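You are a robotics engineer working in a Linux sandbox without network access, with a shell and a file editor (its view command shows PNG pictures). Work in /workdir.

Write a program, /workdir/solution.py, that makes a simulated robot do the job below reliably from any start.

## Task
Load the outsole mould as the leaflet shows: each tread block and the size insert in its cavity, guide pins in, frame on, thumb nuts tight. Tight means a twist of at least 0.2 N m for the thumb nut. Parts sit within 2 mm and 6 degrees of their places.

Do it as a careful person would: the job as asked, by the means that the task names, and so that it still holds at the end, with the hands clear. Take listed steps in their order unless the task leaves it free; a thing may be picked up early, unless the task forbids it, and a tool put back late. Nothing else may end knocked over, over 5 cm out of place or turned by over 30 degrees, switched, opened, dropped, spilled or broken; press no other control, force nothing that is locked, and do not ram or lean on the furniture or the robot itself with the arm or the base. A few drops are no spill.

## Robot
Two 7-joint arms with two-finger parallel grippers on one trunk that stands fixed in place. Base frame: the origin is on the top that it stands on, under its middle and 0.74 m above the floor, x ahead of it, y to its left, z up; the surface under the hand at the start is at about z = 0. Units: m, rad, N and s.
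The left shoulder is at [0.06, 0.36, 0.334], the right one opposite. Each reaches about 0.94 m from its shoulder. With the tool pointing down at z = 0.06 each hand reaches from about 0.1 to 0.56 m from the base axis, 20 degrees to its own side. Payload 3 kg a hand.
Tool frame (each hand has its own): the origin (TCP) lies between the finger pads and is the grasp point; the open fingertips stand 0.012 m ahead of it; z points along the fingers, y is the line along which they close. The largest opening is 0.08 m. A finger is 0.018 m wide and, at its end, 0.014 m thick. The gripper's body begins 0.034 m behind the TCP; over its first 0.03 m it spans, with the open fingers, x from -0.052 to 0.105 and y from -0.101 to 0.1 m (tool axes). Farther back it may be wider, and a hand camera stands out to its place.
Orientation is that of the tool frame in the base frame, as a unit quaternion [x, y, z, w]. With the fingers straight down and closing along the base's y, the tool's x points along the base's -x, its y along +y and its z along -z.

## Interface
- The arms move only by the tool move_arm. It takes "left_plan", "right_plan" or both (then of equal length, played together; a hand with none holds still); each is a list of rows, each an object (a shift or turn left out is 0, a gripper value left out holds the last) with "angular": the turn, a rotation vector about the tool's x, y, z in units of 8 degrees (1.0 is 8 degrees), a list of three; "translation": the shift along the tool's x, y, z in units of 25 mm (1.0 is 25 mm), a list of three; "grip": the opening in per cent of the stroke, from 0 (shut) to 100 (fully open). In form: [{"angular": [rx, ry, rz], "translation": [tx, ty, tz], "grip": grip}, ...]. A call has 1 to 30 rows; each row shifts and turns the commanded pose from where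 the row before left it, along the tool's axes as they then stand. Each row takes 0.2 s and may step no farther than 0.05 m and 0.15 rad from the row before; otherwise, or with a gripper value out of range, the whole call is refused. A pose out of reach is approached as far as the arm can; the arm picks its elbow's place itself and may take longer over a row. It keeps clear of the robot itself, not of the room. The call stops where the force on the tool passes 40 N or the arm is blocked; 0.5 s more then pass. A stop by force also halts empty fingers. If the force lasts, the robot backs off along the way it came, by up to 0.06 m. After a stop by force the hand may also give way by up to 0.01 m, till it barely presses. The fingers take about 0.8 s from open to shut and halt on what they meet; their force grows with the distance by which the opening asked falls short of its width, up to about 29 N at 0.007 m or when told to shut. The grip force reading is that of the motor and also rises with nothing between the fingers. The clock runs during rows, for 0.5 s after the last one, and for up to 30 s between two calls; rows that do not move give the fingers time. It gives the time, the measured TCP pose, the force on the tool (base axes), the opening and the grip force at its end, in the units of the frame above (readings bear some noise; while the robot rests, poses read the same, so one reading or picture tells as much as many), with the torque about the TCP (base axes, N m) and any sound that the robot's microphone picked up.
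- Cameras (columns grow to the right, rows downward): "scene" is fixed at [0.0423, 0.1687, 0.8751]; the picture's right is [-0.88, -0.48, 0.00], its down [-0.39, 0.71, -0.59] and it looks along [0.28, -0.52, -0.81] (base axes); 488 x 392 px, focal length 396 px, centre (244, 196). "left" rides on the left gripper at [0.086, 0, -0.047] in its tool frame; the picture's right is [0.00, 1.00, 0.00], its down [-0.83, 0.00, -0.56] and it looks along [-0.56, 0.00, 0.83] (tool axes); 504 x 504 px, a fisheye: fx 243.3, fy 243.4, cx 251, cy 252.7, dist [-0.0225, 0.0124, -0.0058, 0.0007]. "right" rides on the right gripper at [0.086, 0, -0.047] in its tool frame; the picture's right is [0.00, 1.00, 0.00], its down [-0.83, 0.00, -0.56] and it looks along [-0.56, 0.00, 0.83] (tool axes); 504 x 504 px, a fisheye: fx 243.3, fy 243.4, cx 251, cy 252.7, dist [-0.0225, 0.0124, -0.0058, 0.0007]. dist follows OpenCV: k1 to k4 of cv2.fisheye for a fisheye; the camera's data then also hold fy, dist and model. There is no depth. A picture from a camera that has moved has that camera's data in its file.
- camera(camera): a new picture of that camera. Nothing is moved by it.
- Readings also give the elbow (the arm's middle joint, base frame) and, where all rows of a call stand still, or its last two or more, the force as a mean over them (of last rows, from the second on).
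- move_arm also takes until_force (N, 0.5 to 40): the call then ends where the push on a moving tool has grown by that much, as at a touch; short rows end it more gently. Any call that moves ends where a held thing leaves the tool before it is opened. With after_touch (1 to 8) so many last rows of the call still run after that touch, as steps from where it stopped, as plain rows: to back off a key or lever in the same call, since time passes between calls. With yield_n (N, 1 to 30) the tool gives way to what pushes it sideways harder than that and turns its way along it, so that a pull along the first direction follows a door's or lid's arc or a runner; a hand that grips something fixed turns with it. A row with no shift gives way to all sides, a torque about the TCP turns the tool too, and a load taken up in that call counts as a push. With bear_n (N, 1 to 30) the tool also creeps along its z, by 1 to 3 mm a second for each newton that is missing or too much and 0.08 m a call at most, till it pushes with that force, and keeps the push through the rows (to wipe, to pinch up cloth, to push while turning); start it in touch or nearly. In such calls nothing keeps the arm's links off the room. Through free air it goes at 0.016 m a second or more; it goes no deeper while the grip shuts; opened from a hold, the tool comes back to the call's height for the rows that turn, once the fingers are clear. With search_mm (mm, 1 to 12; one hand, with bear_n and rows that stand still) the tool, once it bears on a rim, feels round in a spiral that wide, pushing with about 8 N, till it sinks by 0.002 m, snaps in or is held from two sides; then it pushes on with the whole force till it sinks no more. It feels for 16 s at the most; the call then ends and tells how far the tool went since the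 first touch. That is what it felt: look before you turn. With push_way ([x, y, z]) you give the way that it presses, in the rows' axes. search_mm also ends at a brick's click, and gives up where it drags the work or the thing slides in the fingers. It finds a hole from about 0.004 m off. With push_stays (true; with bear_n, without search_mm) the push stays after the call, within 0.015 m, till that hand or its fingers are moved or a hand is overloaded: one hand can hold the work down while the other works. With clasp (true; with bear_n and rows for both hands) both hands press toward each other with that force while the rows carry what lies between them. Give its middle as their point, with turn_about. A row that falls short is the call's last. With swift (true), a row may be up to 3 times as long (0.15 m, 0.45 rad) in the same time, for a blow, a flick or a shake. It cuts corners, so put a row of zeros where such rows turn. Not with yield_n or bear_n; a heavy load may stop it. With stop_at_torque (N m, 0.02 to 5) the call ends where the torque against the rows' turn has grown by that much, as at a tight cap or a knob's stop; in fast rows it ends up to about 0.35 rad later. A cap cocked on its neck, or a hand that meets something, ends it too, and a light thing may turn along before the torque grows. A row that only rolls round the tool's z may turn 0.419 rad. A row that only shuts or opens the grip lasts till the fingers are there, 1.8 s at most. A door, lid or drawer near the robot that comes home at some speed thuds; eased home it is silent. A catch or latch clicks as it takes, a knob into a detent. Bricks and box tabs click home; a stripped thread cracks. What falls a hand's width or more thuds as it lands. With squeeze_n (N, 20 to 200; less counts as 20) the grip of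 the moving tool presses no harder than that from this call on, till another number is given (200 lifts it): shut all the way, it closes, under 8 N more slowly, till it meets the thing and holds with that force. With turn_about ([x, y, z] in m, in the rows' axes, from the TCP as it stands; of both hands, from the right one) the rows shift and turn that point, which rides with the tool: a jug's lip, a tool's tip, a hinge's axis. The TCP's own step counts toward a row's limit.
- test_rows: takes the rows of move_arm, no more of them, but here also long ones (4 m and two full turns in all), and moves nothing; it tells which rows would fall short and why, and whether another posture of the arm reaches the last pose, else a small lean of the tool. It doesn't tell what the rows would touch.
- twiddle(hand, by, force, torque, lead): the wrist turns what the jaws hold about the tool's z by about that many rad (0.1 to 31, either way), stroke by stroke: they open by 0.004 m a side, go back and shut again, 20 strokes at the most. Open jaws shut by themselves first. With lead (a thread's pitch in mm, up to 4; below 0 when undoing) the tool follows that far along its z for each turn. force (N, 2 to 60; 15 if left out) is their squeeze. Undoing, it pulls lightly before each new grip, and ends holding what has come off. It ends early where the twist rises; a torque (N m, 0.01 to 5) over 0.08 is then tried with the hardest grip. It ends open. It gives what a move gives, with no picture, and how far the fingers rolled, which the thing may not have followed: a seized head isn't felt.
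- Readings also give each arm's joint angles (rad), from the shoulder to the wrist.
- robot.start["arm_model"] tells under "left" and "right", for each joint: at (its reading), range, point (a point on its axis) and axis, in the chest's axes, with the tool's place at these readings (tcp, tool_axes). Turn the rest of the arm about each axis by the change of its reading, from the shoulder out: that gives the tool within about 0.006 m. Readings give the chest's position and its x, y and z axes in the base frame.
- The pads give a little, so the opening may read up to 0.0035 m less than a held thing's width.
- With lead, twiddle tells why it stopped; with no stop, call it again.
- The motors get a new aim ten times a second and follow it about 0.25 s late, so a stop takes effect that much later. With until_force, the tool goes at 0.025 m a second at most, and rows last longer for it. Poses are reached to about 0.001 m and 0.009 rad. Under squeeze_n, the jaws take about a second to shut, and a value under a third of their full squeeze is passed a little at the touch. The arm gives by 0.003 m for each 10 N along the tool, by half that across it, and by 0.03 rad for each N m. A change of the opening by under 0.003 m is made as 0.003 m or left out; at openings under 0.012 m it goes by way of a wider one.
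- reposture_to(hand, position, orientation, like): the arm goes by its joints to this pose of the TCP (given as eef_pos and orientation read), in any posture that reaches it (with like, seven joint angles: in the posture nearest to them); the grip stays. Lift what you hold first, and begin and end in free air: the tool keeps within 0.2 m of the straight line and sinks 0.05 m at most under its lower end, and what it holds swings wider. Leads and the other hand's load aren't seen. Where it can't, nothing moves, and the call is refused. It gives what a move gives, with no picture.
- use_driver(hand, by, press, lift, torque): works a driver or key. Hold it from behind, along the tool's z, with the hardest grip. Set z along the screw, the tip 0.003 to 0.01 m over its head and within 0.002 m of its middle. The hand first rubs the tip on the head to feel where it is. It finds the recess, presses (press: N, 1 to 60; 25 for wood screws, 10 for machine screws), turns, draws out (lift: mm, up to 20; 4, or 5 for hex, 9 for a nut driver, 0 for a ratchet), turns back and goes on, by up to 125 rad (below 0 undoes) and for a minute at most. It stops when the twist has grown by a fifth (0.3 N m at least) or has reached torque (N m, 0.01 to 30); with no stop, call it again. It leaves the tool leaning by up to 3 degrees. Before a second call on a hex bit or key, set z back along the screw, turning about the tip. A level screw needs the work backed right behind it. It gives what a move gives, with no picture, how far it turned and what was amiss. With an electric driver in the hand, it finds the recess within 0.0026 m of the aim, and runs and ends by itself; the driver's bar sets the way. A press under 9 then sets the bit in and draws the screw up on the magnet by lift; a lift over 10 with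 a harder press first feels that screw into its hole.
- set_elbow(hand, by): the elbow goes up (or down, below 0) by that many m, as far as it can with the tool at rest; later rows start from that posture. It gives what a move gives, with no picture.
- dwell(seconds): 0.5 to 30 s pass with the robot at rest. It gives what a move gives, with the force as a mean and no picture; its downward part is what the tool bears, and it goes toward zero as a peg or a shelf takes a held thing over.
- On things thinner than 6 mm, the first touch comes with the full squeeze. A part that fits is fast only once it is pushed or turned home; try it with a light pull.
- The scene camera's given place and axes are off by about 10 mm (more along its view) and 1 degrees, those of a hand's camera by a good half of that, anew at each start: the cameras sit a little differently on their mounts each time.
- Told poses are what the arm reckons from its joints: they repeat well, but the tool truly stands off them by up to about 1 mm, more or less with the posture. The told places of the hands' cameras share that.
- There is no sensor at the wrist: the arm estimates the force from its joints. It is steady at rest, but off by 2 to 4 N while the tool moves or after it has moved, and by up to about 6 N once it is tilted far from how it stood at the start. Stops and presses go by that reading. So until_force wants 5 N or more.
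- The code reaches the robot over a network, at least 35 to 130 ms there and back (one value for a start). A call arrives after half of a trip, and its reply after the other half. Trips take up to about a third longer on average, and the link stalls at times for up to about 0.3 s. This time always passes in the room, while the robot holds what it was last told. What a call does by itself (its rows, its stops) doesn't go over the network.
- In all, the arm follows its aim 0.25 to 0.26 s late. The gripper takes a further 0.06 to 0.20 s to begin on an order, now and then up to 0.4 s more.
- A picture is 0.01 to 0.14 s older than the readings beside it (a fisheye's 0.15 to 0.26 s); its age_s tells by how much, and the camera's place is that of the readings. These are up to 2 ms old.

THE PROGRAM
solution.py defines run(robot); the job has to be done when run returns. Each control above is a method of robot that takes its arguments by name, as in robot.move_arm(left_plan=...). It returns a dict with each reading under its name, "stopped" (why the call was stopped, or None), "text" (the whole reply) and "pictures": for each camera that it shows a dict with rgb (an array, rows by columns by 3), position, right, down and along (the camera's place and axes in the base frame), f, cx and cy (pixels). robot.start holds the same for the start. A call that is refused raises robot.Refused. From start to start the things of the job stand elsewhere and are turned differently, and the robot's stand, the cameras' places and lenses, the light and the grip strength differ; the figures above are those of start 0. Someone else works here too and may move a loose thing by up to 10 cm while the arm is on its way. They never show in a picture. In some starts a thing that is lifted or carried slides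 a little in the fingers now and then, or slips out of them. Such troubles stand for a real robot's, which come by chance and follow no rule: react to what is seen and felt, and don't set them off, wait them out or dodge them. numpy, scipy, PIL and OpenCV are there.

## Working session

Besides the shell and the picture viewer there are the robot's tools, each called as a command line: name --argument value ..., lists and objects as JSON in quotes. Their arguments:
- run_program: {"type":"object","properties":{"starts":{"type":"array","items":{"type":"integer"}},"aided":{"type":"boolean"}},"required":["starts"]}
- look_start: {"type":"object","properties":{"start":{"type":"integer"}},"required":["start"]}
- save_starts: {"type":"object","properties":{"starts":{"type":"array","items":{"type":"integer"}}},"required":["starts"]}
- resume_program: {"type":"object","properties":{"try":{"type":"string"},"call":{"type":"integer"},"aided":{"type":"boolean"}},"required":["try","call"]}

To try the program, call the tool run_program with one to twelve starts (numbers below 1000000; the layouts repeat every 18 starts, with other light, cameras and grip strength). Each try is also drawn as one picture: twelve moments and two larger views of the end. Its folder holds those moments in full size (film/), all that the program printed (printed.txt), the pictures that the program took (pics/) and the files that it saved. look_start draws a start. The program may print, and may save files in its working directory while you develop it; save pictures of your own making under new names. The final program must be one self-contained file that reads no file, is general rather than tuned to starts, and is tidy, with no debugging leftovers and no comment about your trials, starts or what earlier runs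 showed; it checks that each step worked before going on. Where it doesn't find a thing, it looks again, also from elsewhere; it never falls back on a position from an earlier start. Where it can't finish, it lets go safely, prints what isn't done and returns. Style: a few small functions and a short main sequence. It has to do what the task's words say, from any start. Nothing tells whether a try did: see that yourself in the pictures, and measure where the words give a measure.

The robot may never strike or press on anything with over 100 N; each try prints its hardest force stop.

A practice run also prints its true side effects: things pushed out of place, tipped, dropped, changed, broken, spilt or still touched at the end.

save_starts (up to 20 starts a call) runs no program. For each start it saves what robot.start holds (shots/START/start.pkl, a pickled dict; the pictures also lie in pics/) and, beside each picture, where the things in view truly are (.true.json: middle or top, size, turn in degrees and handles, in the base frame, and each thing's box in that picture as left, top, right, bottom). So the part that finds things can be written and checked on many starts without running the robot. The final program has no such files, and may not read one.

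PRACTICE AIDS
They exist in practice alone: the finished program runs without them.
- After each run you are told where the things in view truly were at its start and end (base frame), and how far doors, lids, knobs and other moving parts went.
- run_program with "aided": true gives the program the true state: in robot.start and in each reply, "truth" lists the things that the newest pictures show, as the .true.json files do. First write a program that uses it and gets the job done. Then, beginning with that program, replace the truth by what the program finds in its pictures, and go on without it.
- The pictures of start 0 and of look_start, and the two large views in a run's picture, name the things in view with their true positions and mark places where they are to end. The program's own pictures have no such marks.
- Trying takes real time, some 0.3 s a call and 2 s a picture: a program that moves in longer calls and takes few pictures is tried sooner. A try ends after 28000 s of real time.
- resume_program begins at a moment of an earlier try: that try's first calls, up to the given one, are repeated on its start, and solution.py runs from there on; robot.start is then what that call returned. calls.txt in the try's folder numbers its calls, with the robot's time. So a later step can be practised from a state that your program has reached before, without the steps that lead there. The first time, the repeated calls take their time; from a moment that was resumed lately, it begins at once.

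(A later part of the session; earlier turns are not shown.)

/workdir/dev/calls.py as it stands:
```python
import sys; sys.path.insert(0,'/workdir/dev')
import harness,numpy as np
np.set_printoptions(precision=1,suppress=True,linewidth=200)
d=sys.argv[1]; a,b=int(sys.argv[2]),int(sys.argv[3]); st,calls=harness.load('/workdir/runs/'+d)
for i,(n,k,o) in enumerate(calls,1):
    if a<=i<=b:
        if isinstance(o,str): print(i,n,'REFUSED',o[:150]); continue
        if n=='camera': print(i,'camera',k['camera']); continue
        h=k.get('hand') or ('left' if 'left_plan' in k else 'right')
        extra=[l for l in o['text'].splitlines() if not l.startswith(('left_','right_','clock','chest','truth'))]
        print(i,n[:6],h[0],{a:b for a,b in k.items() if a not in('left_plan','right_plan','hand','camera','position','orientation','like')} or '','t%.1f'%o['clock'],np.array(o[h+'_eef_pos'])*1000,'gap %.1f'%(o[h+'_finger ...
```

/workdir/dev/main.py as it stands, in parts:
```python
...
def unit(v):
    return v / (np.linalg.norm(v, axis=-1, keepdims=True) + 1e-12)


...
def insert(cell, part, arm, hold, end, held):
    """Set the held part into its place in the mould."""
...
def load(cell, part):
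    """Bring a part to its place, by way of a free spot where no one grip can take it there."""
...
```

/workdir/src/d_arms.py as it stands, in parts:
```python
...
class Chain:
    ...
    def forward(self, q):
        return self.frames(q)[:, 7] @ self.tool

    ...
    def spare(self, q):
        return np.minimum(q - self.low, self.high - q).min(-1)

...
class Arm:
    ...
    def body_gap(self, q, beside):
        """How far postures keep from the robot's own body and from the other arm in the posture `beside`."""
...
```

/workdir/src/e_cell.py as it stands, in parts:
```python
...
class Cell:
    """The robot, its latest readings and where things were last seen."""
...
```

```bash
cd /workdir && cat > dev/t31.py <<'E'
import sys,glob,pickle; sys.path.insert(0,'/workdir/dev')
import numpy as np, harness, main as m
np.set_printoptions(precision=2,suppress=True,linewidth=220)
rows=pickle.load(open('/workdir/dev/swings.pkl','rb'))
cells={}
def cell_of(d):
    if d not in cells:
        f=open(d+'/calls.pkl','rb'); st=pickle.load(f)
        class R: start=st
        cells[d]=m.Cell(R)
    return cells[d]
seen=set(); out=[]
for r in rows:
    c=cell_of(r['full']); a=c.arms[r['hand']=='right']
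    q=np.linspace(r['q0'],r['q1'],40); T=a.chain.forward(q); tcp=T[:,:3,3]
    line=np.linspace(tcp[0],tcp[-1],40)
    u=m.unit(tcp[-1]-tcp[0]); L=np.linalg.norm(tcp[-1]-tcp[0]); s=((tcp-tcp[0])@u).clip(0,L)
    r['stray']=np.linalg.norm(tcp-(tcp[0]+s[:,None]*u),axis=1).max()
    r['sink']=min(tcp[0,2],tcp[-1,2])-tcp[:,2].min()
    g=a.body_gap(q,r['qo']); r['g']=g.min(); r['g0']=g[0]; r['g1']=g[-1]
    r['spare0']=a.chain.spare(r['q0']); r['spare1']=a.chain.spare(r['q1']); r['p0']=tcp[0]; r['p1']=tcp[-1]; r['dq']=abs(r['q1']-r['q0']).max()
    r['j1']=np.minimum(r['q1']-a.chain.low,a.chain.high-r['q1']).argmin()
    r['miss']=None if not r['ok'] else abs(r['got']-r['q1']).max()
pickle.dump(rows,open('/workdir/dev/swings.pkl','wb'))
for r in rows:
    if not r['ok']:
        key=(r['d'],tuple(r['q1'].round(1)))
        if key in seen: continue
        seen.add(key)
        print(r['d'],r['n'],r['hand'][0],'p1',(r['p1']*1000).round().astype(int),'q1',r['q1'],'g %.0f %.0f %.0f'%(r['g0']*1e3,r['g']*1e3,r['g1']*1e3),'sp %.2f j%d'%(r['spare1'],r['j1']),'stray %.2f dq %.1f'%(r['stray'],r['dq']))
print(c.arms[1].chain.low,c.arms[1].chain.high)
E
OMP_NUM_THREADS=1 python dev/t31.py | cut -c1-170 | (head -60; tail -1)
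```

```text
s/019_start0 187 r p1 [ 234 -361  113] q1 [-1.08  0.22  1.18  2.77  2.79 -0.53  0.45] g 42 15 15 sp 0.05 j5 stray 0.16 dq 1.9
s/019_start0 244 r p1 [ 308 -450   82] q1 [-0.95  0.26  0.75  2.63  2.61 -0.36 -1.28] g 46 46 67 sp 0.22 j5 stray 0.06 dq 1.9
s/019_start0 253 r p1 [ 211 -513   93] q1 [-1.83  0.17  1.2   2.79  2.64 -0.33  0.55] g 40 17 17 sp 0.23 j4 stray 0.04 dq 1.4
s/019_start0 275 r p1 [ 205 -514   93] q1 [-1.87  0.16  1.22  2.8   2.65 -0.32  0.87] g 49 13 13 sp 0.21 j4 stray 0.04 dq 1.2
s/019_start0 288 r p1 [ 217 -508   93] q1 [-1.81  0.18  1.23  2.79  2.61 -0.33 -0.08] g 30 17 17 sp 0.24 j3 stray 0.07 dq 2.1
s/019_start0 328 r p1 [ 287 -489   82] q1 [-1.34  0.31  1.02  2.69  2.38 -0.39 -1.18] g 59 59 67 sp 0.19 j5 stray 0.07 dq 1.3
s/019_start0 406 r p1 [ 226 -517   85] q1 [-1.47  0.19  0.87  2.74  2.66 -0.31  0.03] g 123 50 50 sp 0.20 j4 stray 0.09 dq 1.8
s/019_start1 201 r p1 [ 309 -360   82] q1 [ 0.65  0.24 -0.81  2.68 -2.6  -0.34 -0.65] g 81 67 67 sp 0.24 j5 stray 0.08 dq 1.6
s/019_start1 224 r p1 [ 259 -358  111] q1 [ 0.05  0.1  -0.34  2.75 -2.75 -0.48 -2.75] g 44 23 23 sp 0.10 j5 stray 0.11 dq 2.1
s/019_start1 250 r p1 [ 409 -406  178] q1 [-0.15 -0.19 -0.07  2.71  0.3   0.88  0.61] g 10 10 65 sp 0.33 j3 stray 0.09 dq 2.3
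s/019_start1 252 r p1 [ 446 -332  237] q1 [-0.18 -0.39  0.15  2.78  0.78  0.73  1.18] g 10 10 57 sp 0.25 j3 stray 0.05 dq 1.8
s/019_start1 254 r p1 [ 385 -106  178] q1 [ 0.6  -0.16  0.06  2.76  0.7   0.43  1.6 ] g 10 10 60 sp 0.28 j3 stray 0.06 dq 1.9
s/019_start1 256 r p1 [ 385 -106  248] q1 [ 0.49 -0.35  0.12  2.73  0.54  0.64  1.76] g 10 10 63 sp 0.31 j3 stray 0.08 dq 2.0
s/019_start1 262 r p1 [ 476 -426  371] q1 [-0.48 -0.57  0.17  2.61  0.68  0.93  0.66] g 10 10 75 sp 0.43 j3 stray 0.11 dq 1.9
s/019_start1 270 r p1 [ 461 -418  323] q1 [-0.54 -0.51  0.21  2.66  0.79  0.98  0.55] g 10 10 70 sp 0.38 j3 stray 0.10 dq 1.8
s/019_start1 286 r p1 [ 301 -109   99] q1 [ 0.72  0.02  0.08  2.75  0.1   0.57 -2.96] g 10 10 60 sp 0.28 j3 stray 0.08 dq 4.8
s/019_start1 288 r p1 [ 343 -126  180] q1 [ 0.52 -0.28  0.14  2.85  0.57  0.54 -1.28] g 10 10 50 sp 0.19 j3 stray 0.07 dq 3.1
s/019_start1 310 r p1 [ 414 -393  218] q1 [-0.36 -0.21  0.11  2.6   0.4   1.13  0.55] g 10 10 76 sp 0.43 j3 stray 0.11 dq 2.2
s/019_start1 314 r p1 [ 293 -477  110] q1 [-0.42  0.07 -0.02  2.67 -0.04  1.12 -0.04] g 10 10 69 sp 0.37 j3 stray 0.16 dq 2.6
s/019_start1 318 r p1 [ 337 -353  118] q1 [-0.07 -0.03 -0.08  2.75  0.38  1.01  0.42] g 10 10 61 sp 0.29 j3 stray 0.09 dq 2.2
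s/019_start1 322 r p1 [ 559 -451  342] q1 [-0.3  -0.31  0.12  2.56  1.12  0.41  1.36] g 10 10 80 sp 0.48 j3 stray 0.07 dq 1.5
s/019_start1 326 r p1 [ 514 -485  244] q1 [-0.5  -0.16  0.1   2.59  1.19  0.72  0.91] g 10 10 77 sp 0.45 j3 stray 0.08 dq 1.4
s/019_start1 334 r p1 [ 340 -611   98] q1 [-0.52  0.04 -0.21  2.8   0.03  0.31  1.29] g 10 10 55 sp 0.24 j3 stray 0.10 dq 2.5
s/019_start1 336 r p1 [ 399 -521  183] q1 [-0.44 -0.29 -0.    2.9   0.34  0.37  1.81] g 10 10 44 sp 0.14 j3 stray 0.06 dq 2.2
s/019_start1 348 r p1 [ 417 -478  145] q1 [-0.47 -0.1   0.12  2.75  0.37  0.59  1.93] g 10 10 61 sp 0.15 j6 stray 0.08 dq 2.2
s/019_start1 358 r p1 [ 591 -591  398] q1 [-0.68 -0.13  0.17  2.2   0.82  0.78  0.04] g 10 10 111 sp 0.84 j3 stray 0.15 dq 1.8
s/019_start1 359 r p1 [ 393 -488  189] q1 [-0.7  -0.12 -0.12  2.81  1.33  1.18 -1.3 ] g 10 10 54 sp 0.22 j3 stray 0.08 dq 3.1
s/019_start1 360 r p1 [ 513 -604  297] q1 [-0.47 -0.15 -0.12  2.43  0.81  0.7  -1.12] g 10 10 92 sp 0.60 j3 stray 0.13 dq 2.9
s/019_start1 361 r p1 [ 606 -695  371] q1 [-0.79  0.06  0.16  2.08  1.13  0.67 -0.75] g 10 10 119 sp 0.96 j3 stray 0.16 dq 2.6
s/019_start1 362 r p1 [ 383 -447  146] q1 [-0.43  0.03 -0.1   2.61  0.63  1.14  0.1 ] g 10 10 75 sp 0.43 j3 stray 0.12 dq 1.9
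s/019_start1 363 r p1 [ 509 -719  171] q1 [-1.08  0.27  0.46  2.29  1.4   0.21  0.44] g 10 10 103 sp 0.74 j3 stray 0.11 dq 1.4
s/019_start1 364 r p1 [ 525 -472  251] q1 [-0.55 -0.08  0.11  2.46  0.99  0.95 -1.19] g 10 10 89 sp 0.58 j3 stray 0.10 dq 3.0
s/019_start1 365 r p1 [ 610 -462  373] q1 [-0.53 -0.06  0.19  2.1   0.69  1.06 -0.81] g 10 10 117 sp 0.93 j3 stray 0.15 dq 2.6
s/019_start1 366 r p1 [ 568 -521  313] q1 [-0.95 -0.18  0.55  2.42  1.16  0.68 -0.32] g 10 10 93 sp 0.62 j3 stray 0.10 dq 2.1
s/019_start1 367 r p1 [ 532 -504  332] q1 [-0.22 -0.29 -0.24  2.54  1.3   0.77 -0.52] g 10 10 81 sp 0.49 j3 stray 0.10 dq 2.3
s/019_start1 369 r p1 [ 428 -654  271] q1 [-0.4  -0.24 -0.31  2.56  0.16  0.61 -1.56] g 10 10 80 sp 0.47 j3 stray 0.15 dq 3.4
s/019_start1 370 r p1 [ 486 -457  255] q1 [-0.6  -0.26  0.25  2.61  0.79  0.81 -1.14] g 10 10 75 sp 0.43 j3 stray 0.09 dq 3.0
s/019_start1 371 r p1 [ 396 -468  115] q1 [-0.85  0.01  0.44  2.7   0.51  0.73 -0.08] g 10 10 66 sp 0.33 j3 stray 0.09 dq 2.1
s/019_start1 374 r p1 [ 455 -579  212] q1 [-0.66 -0.11 -0.02  2.63  1.34  0.76  0.07] g 10 10 73 sp 0.41 j3 stray 0.09 dq 1.8
s/019_start1 375 r p1 [ 505 -721  222] q1 [-0.66  0.12 -0.02  2.33  1.42  0.4  -0.5 ] g 10 10 101 sp 0.71 j3 stray 0.12 dq 2.3
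s/019_start1 378 r p1 [ 530 -585  268] q1 [-0.5   0.07 -0.2   2.26  1.02  1.14 -1.25] g 10 10 106 sp 0.77 j3 stray 0.15 dq 3.1
s/019_start1 379 r p1 [ 587 -742  374] q1 [-0.89  0.06  0.26  2.11  1.61  0.43  0.5 ] g 10 10 117 sp 0.93 j3 stray 0.15 dq 1.3
s/019_start1 380 r p1 [ 575 -687  285] q1 [-0.62  0.1   0.15  2.27  1.18  0.12  0.83] g 10 10 105 sp 0.70 j5 stray 0.11 dq 1.4
s/019_start1 424 r p1 [ 229 -515   84] q1 [-1.44  0.19  0.85  2.74  2.67 -0.31  0.03] g 84 52 52 sp 0.19 j4 stray 0.10 dq 2.0
/019_start11 374 r p1 [ 265 -452   82] q1 [-1.1   0.18  0.83  2.75  2.67 -0.3   0.19] g 68 49 49 sp 0.19 j4 stray 0.06 dq 1.4
/019_start12 158 r p1 [ 263 -203   82] q1 [-0.16  0.3   1.02  2.69  2.4  -0.38 -0.02] g 53 53 66 sp 0.20 j5 stray 0.08 dq 1.4
/019_start12 167 r p1 [ 214 -455   93] q1 [-0.92  0.17  0.72  2.81  2.6  -0.44 -3.18] g 39 19 19 sp 0.13 j5 stray 0.04 dq 2.5
/019_start12 173 r p1 [ 314 -569  179] q1 [-0.66 -0.3   0.08  2.82 -0.38  0.81 -0.81] g 51 51 52 sp 0.21 j3 stray 0.08 dq 2.8
/019_start12 175 r p1 [ 433 -548  325] q1 [-0.53 -0.58  0.03  2.8   0.7   0.51 -1.13] g 51 51 55 sp 0.23 j3 stray 0.02 dq 1.8
/019_start12 189 r p1 [280  -1  99] q1 [ 0.48  0.15  0.51  2.67  0.42  0.33 -1.76] g 51 51 69 sp 0.37 j3 stray 0.16 dq 2.0
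/019_start12 191 r p1 [ 441 -143  234] q1 [ 0.12 -0.29  0.43  2.74  0.78  0.42 -1.6 ] g 51 51 62 sp 0.30 j3 stray 0.10 dq 1.7
/019_start12 207 r p1 [502 -74 239] q1 [ 0.3   0.01  0.46  2.49  1.39 -0.04 -1.88] g 51 51 86 sp 0.54 j5 stray 0.08 dq 1.1
/019_start12 219 r p1 [ 263 -322  113] q1 [-0.62  0.02  0.38  2.84 -2.59 -0.38  0.82] g 69 8 8 sp 0.19 j5 stray 0.13 dq 3.0
/019_start12 260 r p1 [  96 -589   98] q1 [-2.67  0.4   1.51  2.83  2.16 -0.48 -3.23] g 29 23 23 sp 0.09 j5 stray 0.07 dq 1.5
/019_start12 262 r p1 [ 286 -633  514] q1 [-1.64 -1.55  1.1   2.96  1.09  0.13 -1.58] g 29 29 34 sp 0.08 j3 stray 0.02 dq 0.6
/019_start12 269 r p1 [  -4 -829  531] q1 [-2.5  -0.8   0.95  2.45  1.83 -0.11 -2.6 ] g 22 22 90 sp 0.36 j0 stray 0.06 dq 0.7
/019_start12 330 r p1 [ 267 -372  113] q1 [ 0.53  0.04 -0.2   2.81  2.64 -0.4  -0.76] g 36 10 10 sp 0.17 j5 stray 0.09 dq 2.3
/019_start12 504 r p1 [ 292 -428   82] q1 [-0.98  0.23  0.85  2.71  2.59 -0.33  0.4 ] g 56 56 64 sp 0.25 j5 stray 0.05 dq 1.7
/019_start12 550 r p1 [ 235 -458   86] q1 [ 0.07  0.3  -0.79  2.7  -2.62 -0.5  -0.34] g 62 40 63 sp 0.08 j5 stray 0.11 dq 2.1
s/019_start2 148 r p1 [ 238 -281  113] q1 [ 1.02  0.17 -0.79  2.71 -2.8  -0.54 -0.08] g 52 34 55 sp 0.04 j5 stray 0.15 dq 2.3
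[-2.86 -1.73 -2.86  0.1  -2.86 -0.58 -3.65] [2.86 1.73 2.86 3.04 2.86 3.12 2.08]
```

```bash
cd /workdir && cat > dev/t32.py <<'E'
import pickle,numpy as np
np.set_printoptions(precision=2,suppress=True,linewidth=220)
rows=pickle.load(open('/workdir/dev/swings.pkl','rb'))
import collections
def cat(q): return 'F' if abs(q[4])>2.0 else 'm' if abs(q[4])>1.4 else 'n'
C=collections.Counter((cat(r['q0']),cat(r['q1']),r['ok']) for r in rows); print(sorted(C.items()))
for r in rows:
    if r['ok'] and (abs(r['q1'][4])>2 or abs(r['q0'][4])>2):
        print(r['d'][3:],r['n'],r['hand'][0],'q0',r['q0'],'q1',r['q1'],'miss %.2f dt %.1f'%(r['miss'],r['dt']),r['stopped'] or '')
print('miss',np.percentile([r['miss'] for r in rows if r['ok']],[50,90,99,100]))
for r in rows:
    if r['stopped']: print(r['d'],r['n'],r['stopped'][:80])
E
python dev/t32.py | cut -c1-190 | (head -40; echo ...; tail -20)
```

```text
[(('F', 'F', False), 2), (('F', 'F', True), 15), (('F', 'm', False), 2), (('F', 'm', True), 1), (('F', 'n', False), 168), (('F', 'n', True), 14), (('m', 'F', False), 10), (('m', 'F', True), 
19_start0 10 r q0 [ 0.3  -0.21 -0.18  2.97 -0.67  0.9  -0.35] q1 [-0.29 -0.27  0.69  2.86 -2.8  -0.52  0.61] miss 0.05 dt 4.0 
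19_start0 12 r q0 [-0.34 -0.28  0.73  2.86 -2.77 -0.52  0.56] q1 [-0.45 -0.49  0.12  2.87 -0.48  0.62  0.08] miss 0.01 dt 4.5 
19_start1 10 r q0 [ 0.58 -0.24 -0.47  2.98 -0.73  0.94 -0.29] q1 [-0.23 -0.25  0.66  2.85 -2.83 -0.51  0.66] miss 0.03 dt 4.2 
19_start1 12 r q0 [-0.26 -0.26  0.68  2.85 -2.81 -0.52  0.64] q1 [-0.47 -0.5   0.16  2.88 -0.45  0.62  0.08] miss 0.01 dt 4.7 
19_start1 84 r q0 [-1.26 -0.25  0.28  2.77  1.22  0.23  0.66] q1 [-1.77  0.27  0.65  2.67  2.56 -0.3   0.08] miss 0.05 dt 2.6 
19_start1 90 r q0 [-1.79  0.28  0.69  2.67  2.52 -0.31  0.13] q1 [-1.37  0.27  1.52  2.67  2.43 -0.46 -0.46] miss 0.03 dt 2.2 
19_start1 91 r q0 [-1.38  0.29  1.52  2.67  2.4  -0.47 -0.43] q1 [-0.04  0.35  1.2   2.67  2.36 -0.47 -1.28] miss 0.03 dt 3.0 
19_start1 96 r q0 [-0.02  0.34  1.18  2.66  2.39 -0.47 -1.31] q1 [-0.37 -0.34  0.57  2.61  1.01  0.55 -0.44] miss 0.01 dt 3.8 
19_start1 246 r q0 [-0.07 -0.4   0.13  2.99  0.07  1.17 -0.02] q1 [ 0.15 -0.09  0.4   2.95  2.45 -0.26  1.92] miss 0.01 dt 6.2 
19_start1 248 r q0 [ 0.15 -0.09  0.4   2.96  2.44 -0.26  1.93] q1 [-0.   -0.13  0.57  2.98  2.58 -0.24  1.81] miss 0.03 dt 1.8 
19_start1 382 r q0 [ 0.03 -0.14  0.55  2.99  2.57 -0.24  1.83] q1 [-0.53 -0.19  0.02  2.79  0.63  1.1   1.39] miss 0.02 dt 42.2 
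9_start11 10 r q0 [ 0.58 -0.23 -0.44  2.97 -0.7   0.94 -0.29] q1 [-0.29 -0.25  0.74  2.83 -2.8  -0.52  0.66] miss 0.04 dt 4.1 
9_start11 12 r q0 [-0.32 -0.27  0.75  2.84 -2.77 -0.52  0.62] q1 [-0.48 -0.5   0.18  2.88 -0.44  0.62  0.08] miss 0.01 dt 4.6 
9_start11 48 r q0 [-0.41 -0.48 -0.29  2.55 -0.67  0.91 -0.18] q1 [ 0.1   0.18 -1.19  2.78 -2.62 -0.33 -0.18] miss 0.01 dt 3.4 
9_start11 50 r q0 [ 0.1   0.17 -1.19  2.78 -2.63 -0.33 -0.17] q1 [ 0.1   0.19 -1.21  2.78 -2.58 -0.34 -0.23] miss 0.04 dt 1.3 
9_start11 53 r q0 [ 0.08  0.18 -1.18  2.78 -2.62 -0.34 -0.19] q1 [-0.41 -0.49 -0.3   2.55 -0.67  0.91 -0.18] miss 0.00 dt 7.3 
9_start11 302 r q0 [ 0.12 -0.23 -0.45  2.43 -1.11  0.   -0.04] q1 [ 1.02  0.24 -0.37  2.6  -2.56 -0.5   0.5 ] miss 0.01 dt 2.9 
9_start11 304 r q0 [ 1.01  0.24 -0.36  2.6  -2.56 -0.5   0.51] q1 [ 0.17 -0.34 -0.11  2.58 -0.95  0.44 -0.08] miss 0.02 dt 4.5 
9_start12 11 r q0 [ 0.47 -0.18 -0.18  2.94 -0.54  0.93 -0.29] q1 [-0.28 -0.24  0.78  2.82 -2.8  -0.52 -0.34] miss 0.01 dt 4.1 
9_start12 13 r q0 [-0.29 -0.24  0.79  2.82 -2.79 -0.52 -0.34] q1 [-0.34 -0.28  0.22  2.93 -0.31  0.36 -0.17] miss 0.04 dt 4.6 
9_start12 47 r q0 [ 0.    0.05  0.32  2.81 -0.04  0.28  0.71] q1 [-0.72  0.09  0.92  2.82  2.76 -0.48 -3.28] miss 0.03 dt 10.5 
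9_start12 49 r q0 [-0.75  0.1   0.95  2.82  2.76 -0.48 -3.28] q1 [-0.73  0.09  0.93  2.83  2.76 -0.48 -3.28] miss 0.02 dt 1.0 
9_start12 51 r q0 [-0.75  0.09  0.95  2.83  2.76 -0.48 -3.28] q1 [-0.79  0.09  0.99  2.83  2.76 -0.48 -3.28] miss 0.03 dt 1.2 
9_start12 53 r q0 [-0.76  0.08  0.95  2.83  2.77 -0.48 -3.3 ] q1 [-0.68 -0.51  0.25  2.57  0.71  0.85 -0.86] miss 0.04 dt 7.2 
9_start12 76 r q0 [-1.62 -1.29  1.33  2.97  1.6   1.06 -0.23] q1 [-1.55  0.32  0.75  2.64  2.46 -0.34 -1.7 ] miss 0.03 dt 3.3 
9_start12 82 r q0 [-1.59  0.33  0.81  2.65  2.4  -0.35 -1.65] q1 [-0.4  -0.17  0.52  2.84  0.76 -0.33 -0.12] miss 0.02 dt 3.8 
9_start12 169 r q0 [-1.05 -0.32  0.08  2.95  1.4   0.55 -0.67] q1 [-0.86 -0.36  0.54  2.88  2.65  0.17 -2.21] miss 0.05 dt 3.3 
9_start12 171 r q0 [-0.89 -0.37  0.58  2.89  2.63  0.18 -2.17] q1 [-0.34 -0.5   0.03  2.82  2.54 -0.13 -2.18] miss 0.11 dt 1.8 
9_start12 211 r q0 [-0.35 -0.5   0.07  2.84  2.46 -0.12 -2.07] q1 [ 0.11 -0.12  0.4   2.77  1.42  0.56 -1.6 ] miss 0.02 dt 8.9 
9_start12 273 r q0 [-2.41 -1.06  0.64  2.74  1.48  0.24 -2.94] q1 [-2.67  0.4   1.51  2.83  2.16 -0.48 -3.23] miss 0.05 dt 3.7 
9_start12 280 r q0 [-2.5   0.23  1.28  2.76  2.52 -0.38 -3.63] q1 [-2.24  0.4   1.47  2.8   2.18 -0.49 -3.02] miss 0.06 dt 1.7 
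9_start12 285 r q0 [-2.22  0.36  1.44  2.79  2.24 -0.47 -3.09] q1 [-2.25  0.41  1.47  2.81  2.17 -0.49  0.13] miss 0.01 dt 18.9 
9_start12 291 r q0 [-2.07  0.25  1.24  2.74  2.49 -0.4  -0.23] q1 [-2.1   0.29  1.25  2.72  2.43 -0.42 -3.33] miss 0.07 dt 4.9 
9_start12 296 r q0 [-2.16  0.34  1.33  2.74  2.33 -0.45 -3.22] q1 [-2.04  0.26  1.17  2.71  2.51 -0.41 -0.29] miss 0.05 dt 19.2 
9_start12 298 r q0 [-2.01  0.25  1.13  2.7   2.55 -0.4  -0.34] q1 [-2.01  0.26  1.15  2.7   2.52 -0.41 -0.29] miss 0.03 dt 15.5 
9_start12 304 r q0 [-2.02  0.27  1.17  2.7   2.49 -0.41 -0.25] q1 [-2.24  0.4   1.47  2.8   2.18 -0.49 -3.02] miss 0.06 dt 4.4 
9_start12 309 r q0 [-2.24  0.39  1.46  2.8   2.19 -0.48 -3.03] q1 [-2.61 -1.18  1.04  2.88  1.29  0.81 -1.77] miss 0.09 dt 10.2 
9_start12 686 r q0 [-0.65 -0.4   0.3   2.69  1.1   0.55  0.35] q1 [-0.82  0.14  0.81  2.79  2.74 -0.27  0.13] miss 0.07 dt 2.9 
9_start12 688 r q0 [-0.87  0.14  0.88  2.8   2.71 -0.27  0.18] q1 [-0.84 -0.2   0.2   2.8   0.29  1.13  0.19] miss 0.02 dt 4.7 
...
```

```bash
cd /workdir && cat > dev/t32.py <<'E'
import pickle,numpy as np
np.set_printoptions(precision=2,suppress=True,linewidth=220)
rows=pickle.load(open('/workdir/dev/swings.pkl','rb'))
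import collections
def cat(q): return 'F' if abs(q[4])>2.0 else 'm' if abs(q[4])>1.4 else 'n'
C=collections.Counter((cat(r['q0'])+cat(r['q1']),r['ok']) for r in rows); print(sorted(C.items()))
for r in rows:
    if cat(r['q0'])!='F' and cat(r['q1'])!='F' and (not r['ok'] or r['dt']>9 or r['miss']>0.15):
        print(r['d'][3:],r['n'],r['hand'][0],'q0',r['q0'],'q1',r['q1'],'g %.0f %.0f %.0f'%(r['g0']*1e3,r['g']*1e3,r['g1']*1e3),'miss %.2f dt %.1f'%(r['miss'],r['dt']) if r['ok'] else 'REFUSED')
print('miss',np.percentile([r['miss'] for r in rows if r['ok']],[50,90,99,100]))
print(collections.Counter(r['stopped'][:60] for r in rows if r['stopped']))
print([(r['d'][3:],r['n']) for r in rows if r['stopped']])
E
python dev/t32.py | cut -c1-400 | (head -25; echo ...; tail -3)
```

```text
[(('FF', False), 2), (('FF', True), 15), (('Fm', False), 2), (('Fm', True), 1), (('Fn', False), 168), (('Fn', True), 14), (('mF', False), 10), (('mF', True), 2), (('mm', True), 1), (('mn', True), 12), (('nF', False), 183), (('nF', True), 13), (('nm', False), 6), (('nm', True), 11), (('nn', False), 4), (('nn', True), 2119)]
13_start3 36 l q0 [ 0.98  0.73  0.12  1.41 -0.36  0.76 -2.37] q1 [ 0.11  0.08  0.46  1.85 -0.15  1.66 -1.77] g 64 64 133 miss 0.03 dt 18.3
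13_start3 64 r q0 [ 1.16  0.02 -0.08  2.77  0.02  0.35  1.06] q1 [ 0.75  0.18  0.63  2.63 -0.29  0.38 -2.75] g 58 8 8 miss 0.02 dt 26.6
13_start3 77 r q0 [ 0.59  0.12  0.47  2.63 -0.13  0.41 -3.53] q1 [ 1.08  0.43  0.07  2.15 -0.05  0.56  1.55] g 73 67 67 miss 0.02 dt 10.2
13_start3 165 r q0 [ 1.25 -0.08 -0.16  2.82 -0.23  0.65 -0.28] q1 [-0.66 -0.61  0.04  2.58  0.03  1.17 -0.02] g 53 53 78 miss 0.00 dt 13.3
13_start3 206 l q0 [ 0.76  0.35  0.41  2.26  0.09  0.64 -2.06] q1 [ 0.5   1.01  0.88  1.68 -0.59  0.65 -0.86] g 76 15 19 miss 0.01 dt 10.1
13_start3 233 l q0 [ 0.81  0.41  0.41  2.19 -0.29  0.6  -3.29] q1 [ 0.29  0.14  0.26  2.58 -0.18  0.62 -1.19] g 51 51 78 miss 0.02 dt 11.4
13_start3 247 l q0 [ 0.79 -0.05  0.09  2.83 -0.01  0.36 -0.69] q1 [ 0.9   1.    0.19  1.14 -0.06  0.83 -0.55] g 51 51 106 miss 0.02 dt 10.0
13_start7 36 l q0 [ 1.06  0.72  0.02  1.41 -0.27  0.74 -2.42] q1 [ 0.65 -0.02 -0.02  2.81 -0.    0.35 -1.81] g 61 54 54 miss 0.08 dt 18.8
13_start7 40 l q0 [ 0.72  0.01 -0.07  2.76  0.01  0.36 -1.45] q1 [ 0.96 -0.01 -0.32  2.76 -0.01  0.39 -1.44] g 59 59 59 miss 0.24 dt 1.5
13_start7 48 l q0 [ 0.87  0.61  0.3   1.81 -0.25  0.76 -1.48] q1 [ 0.38  0.15  0.26  1.97 -0.14  1.04 -1.07] g 34 34 126 miss 0.01 dt 9.5
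13_start7 70 r q0 [0.82 0.04 0.49 2.72 0.18 0.58 0.45] q1 [0.93 0.13 0.31 2.65 0.45 0.81 0.4 ] g 35 35 36 miss 0.00 dt 31.3
13_start7 123 l q0 [ 0.79 -0.04  0.2   2.85  0.03  0.34 -0.6 ] q1 [-0.66 -0.61  0.04  2.58  0.03  1.17 -0.02] g 50 50 78 miss 0.01 dt 9.4
13_start7 238 l q0 [ 0.73  0.25  0.47  2.45 -0.25  0.48 -3.29] q1 [ 0.37  0.87  0.96  1.65 -1.17  0.79 -1.2 ] g 85 15 76 miss 0.01 dt 11.4
13_start7 298 r q0 [ 1.52 -0.23 -0.71  2.93 -0.55  0.66 -0.25] q1 [ 0.98  0.81 -0.01  1.42  0.01  0.91 -0.6 ] g 41 41 117 miss 0.02 dt 11.2
13_start7 311 r q0 [ 1.08  0.24 -0.01  2.4   0.    0.5  -2.59] q1 [-0.19 -0.42  0.07  2.4   0.04  1.16 -0.81] g 94 94 94 miss 0.02 dt 9.5
14_start3 36 l q0 [ 0.98  0.73  0.12  1.41 -0.36  0.76 -2.37] q1 [ 0.11  0.08  0.46  1.85 -0.15  1.66 -1.77] g 64 64 133 miss 0.03 dt 18.3
14_start3 64 r q0 [ 1.16  0.02 -0.08  2.77  0.02  0.35  1.06] q1 [ 0.75  0.18  0.63  2.63 -0.29  0.38 -2.75] g 58 8 8 miss 0.02 dt 26.6
14_start3 77 r q0 [ 0.59  0.12  0.47  2.63 -0.13  0.41 -3.53] q1 [ 1.08  0.43  0.07  2.15 -0.05  0.56  1.55] g 73 67 67 miss 0.02 dt 10.2
14_start3 165 r q0 [ 1.25 -0.08 -0.16  2.82 -0.23  0.65 -0.28] q1 [-0.66 -0.61  0.04  2.58  0.03  1.17 -0.02] g 53 53 78 miss 0.00 dt 13.3
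14_start3 206 l q0 [ 0.76  0.35  0.41  2.26  0.09  0.64 -2.06] q1 [ 0.5   1.01  0.88  1.68 -0.59  0.65 -0.86] g 76 15 19 miss 0.01 dt 10.1
14_start3 233 l q0 [ 0.81  0.41  0.41  2.19 -0.29  0.6  -3.29] q1 [ 0.29  0.14  0.26  2.58 -0.18  0.62 -1.19] g 51 51 78 miss 0.02 dt 11.4
14_start3 247 l q0 [ 0.79 -0.05  0.09  2.83 -0.01  0.36 -0.69] q1 [ 0.9   1.    0.19  1.14 -0.06  0.83 -0.55] g 51 51 106 miss 0.02 dt 10.0
15_start3 36 l q0 [ 0.98  0.73  0.12  1.41 -0.36  0.76 -2.37] q1 [ 0.11  0.08  0.46  1.85 -0.15  1.66 -1.77] g 64 64 133 miss 0.03 dt 18.3
15_start3 64 r q0 [ 1.16  0.02 -0.08  2.77  0.02  0.35  1.06] q1 [ 0.75  0.18  0.63  2.63 -0.29  0.38 -2.75] g 58 8 8 miss 0.02 dt 26.6
...
miss [0.02 0.08 0.3  2.13]
Counter({'stopped (left hand): the force on the tool passed its limit ': 11, 'stopped (left hand): the held thing left the tool; the comma': 6, 'stopped (right hand): the held thing left the tool; the comm': 1})
[('9_start11', 152), ('9_start12', 643), ('9_start12', 644), ('9_start12', 645), ('9_start12', 646), ('9_start12', 647), ('9_start12', 662), ('9_start12', 663), ('9_start12', 680), ('9_start12', 681), ('19_start2', 709), ('19_start5', 433), ('19_start5', 434), ('19_start5', 459), ('19_start5', 460), ('19_start5', 477), ('19_start5', 494), ('19_start5', 495)]
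```

```bash
cd /workdir && cat > dev/t32.py <<'E'
import pickle,numpy as np
np.set_printoptions(precision=2,suppress=True,linewidth=220)
rows=pickle.load(open('/workdir/dev/swings.pkl','rb'))
def cat(q): return 'F' if abs(q[4])>2.0 else 'm' if abs(q[4])>1.4 else 'n'
for r in rows:
    if cat(r['q0'])!='F' and cat(r['q1'])!='F' and (not r['ok'] or r['miss']>0.5):
        print(r['d'][3:],r['n'],r['hand'][0],'q0',r['q0'],'q1',r['q1'],'g %.0f %.0f %.0f st %.2f sk %.3f'%(r['g0']*1e3,r['g']*1e3,r['g1']*1e3,r['stray'],r['sink']),'miss %.2f'%(r['miss']) if r['ok'] else 'REFUSED')
ok=np.array([r['q1'] for r in rows if r['ok'] and cat(r['q1'])!='F'])
print('q6 min',np.sort(ok[:,5])[:20]); print('q5',np.sort(abs(ok[:,4]))[-20:])
E
python dev/t32.py | cut -c1-200; python dev/calls.py 019_start12 641 648 200 | cut -c1-330;  python dev/calls.py 019_start5 430 435 200 | cut -c1-330
```

```text
9_start11 152 l q0 [ 1.04  0.3   0.02  2.39 -0.01  0.46 -2.06] q1 [ 1.02  0.29  0.04  2.39 -0.03  0.46  1.08] g 96 96 96 st 0.00 sk 0.000 miss 1.34
9_start12 262 r q0 [-1.91 -0.96  1.23  2.96  1.07  0.28 -1.77] q1 [-1.64 -1.55  1.1   2.96  1.09  0.13 -1.58] g 29 29 34 st 0.02 sk 0.000 REFUSED
9_start12 269 r q0 [-2.27 -1.09  1.25  2.98  1.28  0.55 -2.78] q1 [-2.5  -0.8   0.95  2.45  1.83 -0.11 -2.6 ] g 22 22 90 st 0.06 sk 0.000 REFUSED
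9_start12 457 r q0 [-0.86  0.02  0.1   2.86 -0.01  0.26  0.29] q1 [-0.24  0.01 -0.51  2.86  0.07  0.26  0.13] g 49 49 49 st 0.00 sk 0.000 miss 0.61
9_start12 481 r q0 [-0.72  0.01 -0.04  2.86 -0.01  0.27  0.3 ] q1 [-1.32  0.01  0.56  2.84  0.    0.29  0.19] g 49 49 51 st 0.00 sk 0.000 miss 0.61
9_start12 643 l q0 [ 0.54  1.16  0.93  1.49 -1.1   1.07 -1.02] q1 [ 0.49  0.98  1.01  1.52 -0.92  1.17  0.29] g 30 11 12 st 0.00 sk 0.000 miss 1.15
9_start12 644 l q0 [ 0.55  1.15  0.92  1.48 -1.05  1.07 -0.85] q1 [ 0.59  0.79  0.82  1.54 -0.62  1.09  1.55] g 27 7 11 st 0.00 sk 0.000 miss 2.13
9_start12 645 l q0 [ 0.57  1.12  0.89  1.47 -1.    1.07 -0.58] q1 [ 0.52  0.94  0.96  1.51 -0.84  1.15  0.5 ] g 23 8 10 st 0.00 sk 0.000 miss 0.95
9_start12 646 l q0 [ 0.58  1.1   0.87  1.47 -0.96  1.06 -0.45] q1 [ 0.53  0.89  0.93  1.52 -0.77  1.14  0.97] g 22 9 14 st 0.00 sk 0.000 miss 1.27
9_start12 647 l q0 [ 0.59  1.08  0.85  1.48 -0.93  1.05 -0.29] q1 [ 0.76  0.83  0.51  1.27 -0.21  1.31  0.66] g 21 20 72 st 0.02 sk 0.000 miss 0.75
9_start12 680 l q0 [ 0.66  1.08  0.75  1.39 -0.69  1.09  0.66] q1 [ 0.6   0.91  0.8   1.55 -0.73  1.    1.6 ] g 19 9 9 st 0.00 sk 0.000 miss 0.77
9_start12 681 l q0 [ 0.66  1.06  0.75  1.42 -0.7   1.06  0.84] q1 [ 0.6   0.91  0.8   1.55 -0.73  1.    1.6 ] g 19 9 9 st 0.00 sk 0.000 miss 0.59
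19_start2 330 l q0 [ 0.75  0.38  0.46  2.01  0.04  1.09 -0.7 ] q1 [ 0.86  0.92  0.36  1.79 -0.53 -0.3  -3.18] g 49 20 20 st 0.04 sk 0.000 REFUSED
19_start2 331 l q0 [ 0.75  0.38  0.46  2.01  0.04  1.09 -0.7 ] q1 [ 0.86  0.92  0.36  1.79 -0.53 -0.3  -3.18] g 49 20 20 st 0.04 sk 0.000 REFUSED
19_start5 269 r q0 [ 1.81  0.44 -1.91  2.52  0.32  0.94  1.8 ] q1 [ 1.19 -0.05 -0.63  2.96  1.88 -0.15 -1.34] g 83 20 20 st 0.09 sk 0.009 REFUSED
19_start5 271 r q0 [ 2.31  0.08 -1.23  2.55  1.03  0.9   0.94] q1 [ 1.19 -0.05 -0.63  2.96  1.88 -0.15 -1.34] g 80 20 20 st 0.09 sk 0.002 REFUSED
19_start5 273 r q0 [ 1.62 -0.27 -0.73  2.74  0.78  0.51  0.69] q1 [ 1.19 -0.05 -0.63  2.96  1.88 -0.15 -1.34] g 61 20 20 st 0.06 sk 0.000 REFUSED
19_start5 433 l q0 [ 0.94  0.35  0.08  2.48 -0.05  0.32 -1.4 ] q1 [ 1.64  0.22 -0.44  2.49  0.    0.36 -0.59] g 88 81 81 st 0.00 sk 0.000 miss 0.64
19_start6 148 l q0 [-1.28  0.31  1.84  2.41  0.29 -0.2   1.79] q1 [ 1.08 -0.02 -0.67  2.64 -1.05  0.53  0.11] g 94 72 72 st 0.10 sk 0.005 REFUSED
19_start6 195 l q0 [-0.    0.03  1.12  2.4   0.58  1.4   0.55] q1 [-0.39  1.14  1.77  2.81  1.81 -0.39  0.09] g 83 29 47 st 0.10 sk 0.007 REFUSED
19_start6 196 l q0 [-0.    0.03  1.12  2.4   0.58  1.4   0.55] q1 [-0.87  0.63  1.88  2.55  1.72 -0.19 -0.95] g 83 67 80 st 0.11 sk 0.011 REFUSED
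q6 min [-0.37 -0.33 -0.3  -0.24 -0.22 -0.15 -0.15 -0.13 -0.13 -0.12 -0.12 -0.12 -0.06 -0.05 -0.    0.    0.01  0.02  0.02  0.03]
q5 [1.28 1.29 1.31 1.33 1.34 1.36 1.4  1.4  1.42 1.46 1.49 1.5  1.5  1.52 1.53 1.6  1.62 1.66 1.88 1.89]
641 move_a l  t1399.1 [ 298.9 -295.7   46.5] gap 25.7 F [0.3 0.1 1.4] T [0.05, 0.07, 0.1] left joints allow a turn about the tool's z of: [2.618, -3.665]
642 move_a l  t1400.0 [ 298.6 -296.    47.3] gap 25.5 F [ 0.2 -1.7  0. ] T [0.09, 0.13, 0.04] left joints allow a turn about the tool's z of: [2.618, -3.665] stops so far: 1, the hardest at 45 N stopped in row 2 (left hand): the force on the tool passed its limit at 45 N (the readings are from
643 repost l  t1401.5 [ 298.  -296.9   50.3] gap 24.7 F [-0.2  0.1  0.6] T [0.02, 0.25, 0.0] stops so far: 2, the hardest at 45 N stopped (left hand): the force on the tool passed its limit at 45 N (the readings are from after the stop); the commanded pose is now the measured one
644 repost l  t1403.2 [ 299.7 -296.7   54.7] gap 24.7 F [ 0.9 -0.3  0. ] T [-0.12, 0.01, -0.13] stops so far: 3, the hardest at 45 N stopped (left hand): the force on the tool passed its limit at 40 N (the readings are from after the stop); the commanded pose is now the measured one
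645 repost l  t1404.5 [ 300.2 -296.2   57.4] gap 24.7 F [-1.1 -1.1 -0.5] T [0.02, -0.18, -0.06] stops so far: 4, the hardest at 45 N stopped (left hand): the force on the tool passed its limit at 40 N (the readings are from after the stop); the commanded pose is now the measured one
646 repost l  t1405.9 [ 301.  -295.4   61.3] gap 24.4 F [-1.4  1.4  2.7] T [-0.09, 0.06, -0.19] stops so far: 5, the hardest at 45 N stopped (left hand): the force on the tool passed its limit at 40 N (the readings are from after the stop); the commanded pose is now the measured one
647 repost l  t1407.8 [ 321.1 -286.9   77.7] gap 0.0 F [-0.6 -0.1 -0.1] T [-0.04, 0.04, 0.05] stops so far: 5, the hardest at 45 N stopped (left hand): the held thing left the tool; the commanded pose is now the measured one
648 repost l  t1410.7 [ 363.7 -296.   176.5] gap 0.0 F [ 0.4 -0.4 -0.9] T [-0.02, 0.16, -0.04] stops so far: 5, the hardest at 45 N
430 move_a l {'until_force': 7} t785.1 [300.8 -45.7  51.3] gap 36.4 F [-0.4  1.2 -0.6] T [-0.03, 0.11, -0.03] left joints allow a turn about the tool's z of: [2.967, -4.189]
431 move_a l  t786.5 [300.6 -45.5  51.3] gap 26.3 F [-1.7  2.9  0.5] T [-0.01, 0.1, 0.03] left joints allow a turn about the tool's z of: [2.967, -4.189]
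432 move_a l  t787.7 [300.7 -45.3  55.3] gap 25.9 F [ 1.   0.1 -1.1] T [-0.07, 0.12, -0.12] left joints allow a turn about the tool's z of: [2.967, -4.189] stops so far: 1, the hardest at 41 N stopped in row 2 (left hand): the force on the tool passed its limit at 41 N (the readings are from
433 repost l  t789.0 [296.5 -50.5  60.7] gap 25.6 F [-0.4 -1.1 -0.9] T [-0.22, 0.16, -0.06] stops so far: 2, the hardest at 41 N stopped (left hand): the force on the tool passed its limit at 40 N (the readings are from after the stop); the commanded pose is now the measured one
434 repost l  t790.3 [303.4 -45.8  82.4] gap 0.0 F [ 1.8  1.7 -0.9] T [-0.25, 0.15, 0.02] stops so far: 2, the hardest at 41 N stopped (left hand): the held thing left the tool; the commanded pose is now the measured one
435 move_a l  t791.1 [303.2 -45.4 111.4] gap 0.0 F [-0.7  0.7  0.2] T [-0.15, -0.03, -0.04] left joints allow a turn about the tool's z of: [3.316, -3.84] stops so far: 2, the hardest at 41 N
```

```bash
cd /workdir && cat > dev/t33.py <<'E'
import re,glob,sys
import numpy as np
for f in sorted(glob.glob('/workdir/runs/%s_start*/log.txt'%sys.argv[1])):
    L=open(f).read().split('\n'); name=''; plan='';conf=''
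    for i,l in enumerate(L):
        if re.match(r'[a-z].* call \d+ t',l): name=l.split(' t ')[0]
        if re.match(r'   (insert|screw_on|set_aside)',l): plan=' '.join(l.split()[1:5])+' w'+l.split('width ')[1].split()[0]
        if l.startswith('   confirm'): conf=l.split('TRUE')[-1]
        m=re.match(r'   in hand (\S+) (\[.*?\]) TRUE \[(.*?)\] yaw (\S+) tilt (\S+)',l)
        if m and 'frame' not in name:
            d=np.array(m[3].split(),float)
            if np.hypot(*d[:2])>3 or float(m[5])>3 or abs(d[2])>2.5: print(f[-14:-8],name,plan,'|',conf,'|',m[1],m[2],d,'yaw',m[4],'tilt',m[5])
E
python dev/t33.py 019 | cut -c1-220
```

```text
start0 far heel block call 66 right tilt 22 22 w10 |  [0.9 1.3 0.4] yaw -0 tilt 0 | 0.45 [0.8 -0.1 0.3 | -0.0 -1.1 0.1] [ 0.4 -3.7 -1.5] yaw 0 tilt 4
start0 far thumb nut call 451 left tilt 8 12 w27 |  [ 0.5  0.2 -0.6] yaw 97 tilt 0 | 0.72 [0.9 -0.7 0.2 | 0.2 -0.5 -0.0] [ 0.6  1.1 -0.5] yaw 101 tilt 4
tart11 far breast block call 94 left tilt 0 0 w10 |  [1.4 1.7 0.3] yaw 0 tilt 0 | 0.27 [0.4 -0.1 0.2 | 0.0 -0.2 -0.0] [ 0.7 -2.2 -3.6] yaw -1 tilt 2
tart11 near breast block call 196 right tilt 48 48 w10 |  [-1.3 -0.3  0.1] yaw 0 tilt 0 | 0.67 [0.7 -0.3 0.5 | 0.3 1.1 -0.1] [-0.6 -3.2  0.6] yaw -0 tilt 0
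tart11 far ball block call 266 right tilt 15 15 w16 |  [-0.3 -0.1  0.5] yaw 0 tilt 0 | 0.45 [0.7 -0.4 0.3 | 0.3 -1.3 0.1] [-0.4  0.3 -2.1] yaw -0 tilt 4
tart12 size insert call 57 left tilt 12 12 w22 |  [-0.7  1.1  0. ] yaw -1 tilt 0 | 0.64 [-0.1 0.4 -0.2 | -0.1 0.2 0.1] [ 0.1 -0.2 -1.1] yaw 0 tilt 4
start5 heel guide pin call 305 right tilt 0 0 w10 |  [ 0.2 -1.6  0.5] yaw 0 tilt 6 | 0.71 [0.4 -0.2 -0.1 | 0.3 0.7 0.0] [-0.7 -0.7  0.3] yaw 0 tilt 6
start6 far ball block call 233 right tilt 12 12 w10 |  [-0.8  0.4  0.6] yaw 0 tilt 0 | 0.46 [-1.3 -0.1 0.1 | 0.2 -1.0 0.0] [ 0.9 -2.9  0.7] yaw 0 tilt 1
```

```bash
cd /workdir && for s in 1 2 5 6 8 11 12; do grep -B6 'does not sit' runs/019_start$s/log.txt | grep -E 'down|seated|not sit' | cut -c1-150 | sed "s/^/$s /"; done | head -70
```

```text
1    down True [0.3 0.0 1.0 | 0.3 -0.4 -0.1] [ 2.2 -0.3  1.3] TRUE [-0.2 -1.   0.7] yaw -0 tilt 0
1    seated 0.70 other 0.84 [-0.2 0.6 2.1 | -0.6 1.2 -0.2] TRUE [-0.2 -1.   0.7] yaw -0 tilt 0
1 near breast block: it does not sit in its place
2    down False [0.4 0.1 -0.3 | -0.1 -0.1 -0.1] [-0.7  4.   3.3] TRUE [ 0.7 -0.4  0. ] yaw 0 tilt 0
2    seated 0.63 other 0.82 [1.6 -0.3 1.1 | 0.1 -0.6 -0.5] TRUE [ 0.7 -0.4  0. ] yaw 0 tilt 0
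2 near heel block: it does not sit in its place
2    down False [0.1 0.4 -1.3 | -0.3 0.1 0.3] [2. 3. 1.] TRUE [ 0.5 -0.3 -0.8] yaw 120 tilt 0
2    seated 0.24 other 0.31 [0.7 0.6 0.9 | 1.3 -2.6 0.0] TRUE [ 0.5 -0.3 -0.8] yaw 120 tilt 0
2 heel guide pin: it does not sit in its place
5    down True [0.3 -0.2 16.3 | -0.2 0.0 0.1] [-0.4  1.   4.6] TRUE [-0.4 -0.2 16.1] yaw 0 tilt 6
5    seated 0.21 other 0.36 [-0.0 -0.2 2.1 | 1.0 -0.1 -0.0] TRUE [17.6  8.8 -0.9] yaw 102 tilt 90
5 heel guide pin: it does not sit in its place
5    seated 0.33 other 0.56 [0.6 0.5 4.3 | 1.1 0.4 -0.0] TRUE none
5 far thumb nut: it does not sit in its place
5    seated 0.32 other 0.64 [0.6 0.1 4.4 | 0.2 0.1 0.0] TRUE [-0.2 -0.2  6. ] yaw -107 tilt 0
5 near thumb nut: it does not sit in its place
6    down True [-0.2 0.3 4.9 | -0.1 -0.3 -0.0] [-0.2  0.2 -0.1] TRUE [ 0.4 -2.3  6.2] yaw -0 tilt 2
6    seated 0.29 other 0.47 [0.6 -0.0 2.4 | -3.0 -4.0 0.6] TRUE [ 0.4 -1.3  3.2] yaw -0 tilt 10
6 far ball block: it does not sit in its place
6    down False [0.0 0.5 -0.9 | 0.0 0.2 0.2] [-1.3 -1.7  3.4] TRUE [ 0.9  0.1 -0.2] yaw 1 tilt 0
6    seated 0.65 other 0.88 [-0.0 0.9 -1.3 | 0.7 -0.4 0.2] TRUE [ 0.9  0.1 -0.2] yaw 1 tilt 0
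6 near waist block: it does not sit in its place
6    down False [0.2 0.5 0.3 | 0.1 -0.2 0.3] [0.4 0.6 4.4] TRUE [ 0.2 -0.7  0.4] yaw 1 tilt 0
6    seated 0.61 other 0.71 [0.1 1.3 2.5 | -0.8 -0.7 0.0] TRUE [0.2 0.3 0.4] yaw 1 tilt 0
6 far front block: it does not sit in its place
6    down False [0.2 -0.2 -0.7 | -0.0 0.0 -0.1] [ 3.8 -0.8  1.4] TRUE [ 0.5  0.4 -0.3] yaw -180 tilt 0
6    seated 0.42 other 0.42 [0.0 0.3 1.8 | 0.4 0.3 0.0] TRUE [ 0.5  0.4 -0.3] yaw -180 tilt 0
6 toe guide pin: it does not sit in its place
8    down False [-1.3 0.5 -0.8 | -0.1 0.2 0.3] [3.5 3.  2.9] TRUE [ 0.1 -0.3 -0.8] yaw 0 tilt 1
8    seated 0.62 other 0.78 [-0.9 -0.6 2.1 | -1.1 1.6 0.1] TRUE [ 0.1 -0.3 -0.8] yaw 0 tilt 0
8 far heel block: it does not sit in its place
8    down False [-0.1 0.0 -0.9 | -0.2 -0.2 -0.1] [0.6 3.3 6. ] TRUE [ 0.3 -0.2 -0.3] yaw -0 tilt 0
8    seated 0.69 other 0.83 [-0.6 0.2 2.3 | 2.2 0.6 0.1] TRUE [ 0.3 -0.2 -0.3] yaw -0 tilt 0
8 near front block: it does not sit in its place
11    down False [0.1 0.9 0.9 | -0.4 0.0 0.1] [-0.3  0.7 11.9] TRUE [ 0.9 -0.6 -0.1] yaw 0 tilt 0
11    seated 0.68 other 0.84 [-0.1 0.1 1.6 | 1.3 -0.5 -0.0] TRUE [ 0.9 -0.6 -0.1] yaw 0 tilt 0
11 far ball block: it does not sit in its place
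11    down False [0.4 1.2 0.4 | -0.0 0.1 0.1] [ 4.5 -2.2  1.8] TRUE [ 0.3 -0.3  0.5] yaw -0 tilt 1
11    seated 0.48 other 0.79 [1.4 1.0 0.4 | 2.2 -1.1 0.5] TRUE [ 0.3 -0.3  0.5] yaw 1 tilt 0
11 near waist block: it does not sit in its place
12    seated 0.37 other 0.71 [0.6 0.2 3.8 | 0.2 0.8 0.0] TRUE [-1.1  0.1  5.9] yaw -173 tilt 0
12 far thumb nut: it does not sit in its place
```

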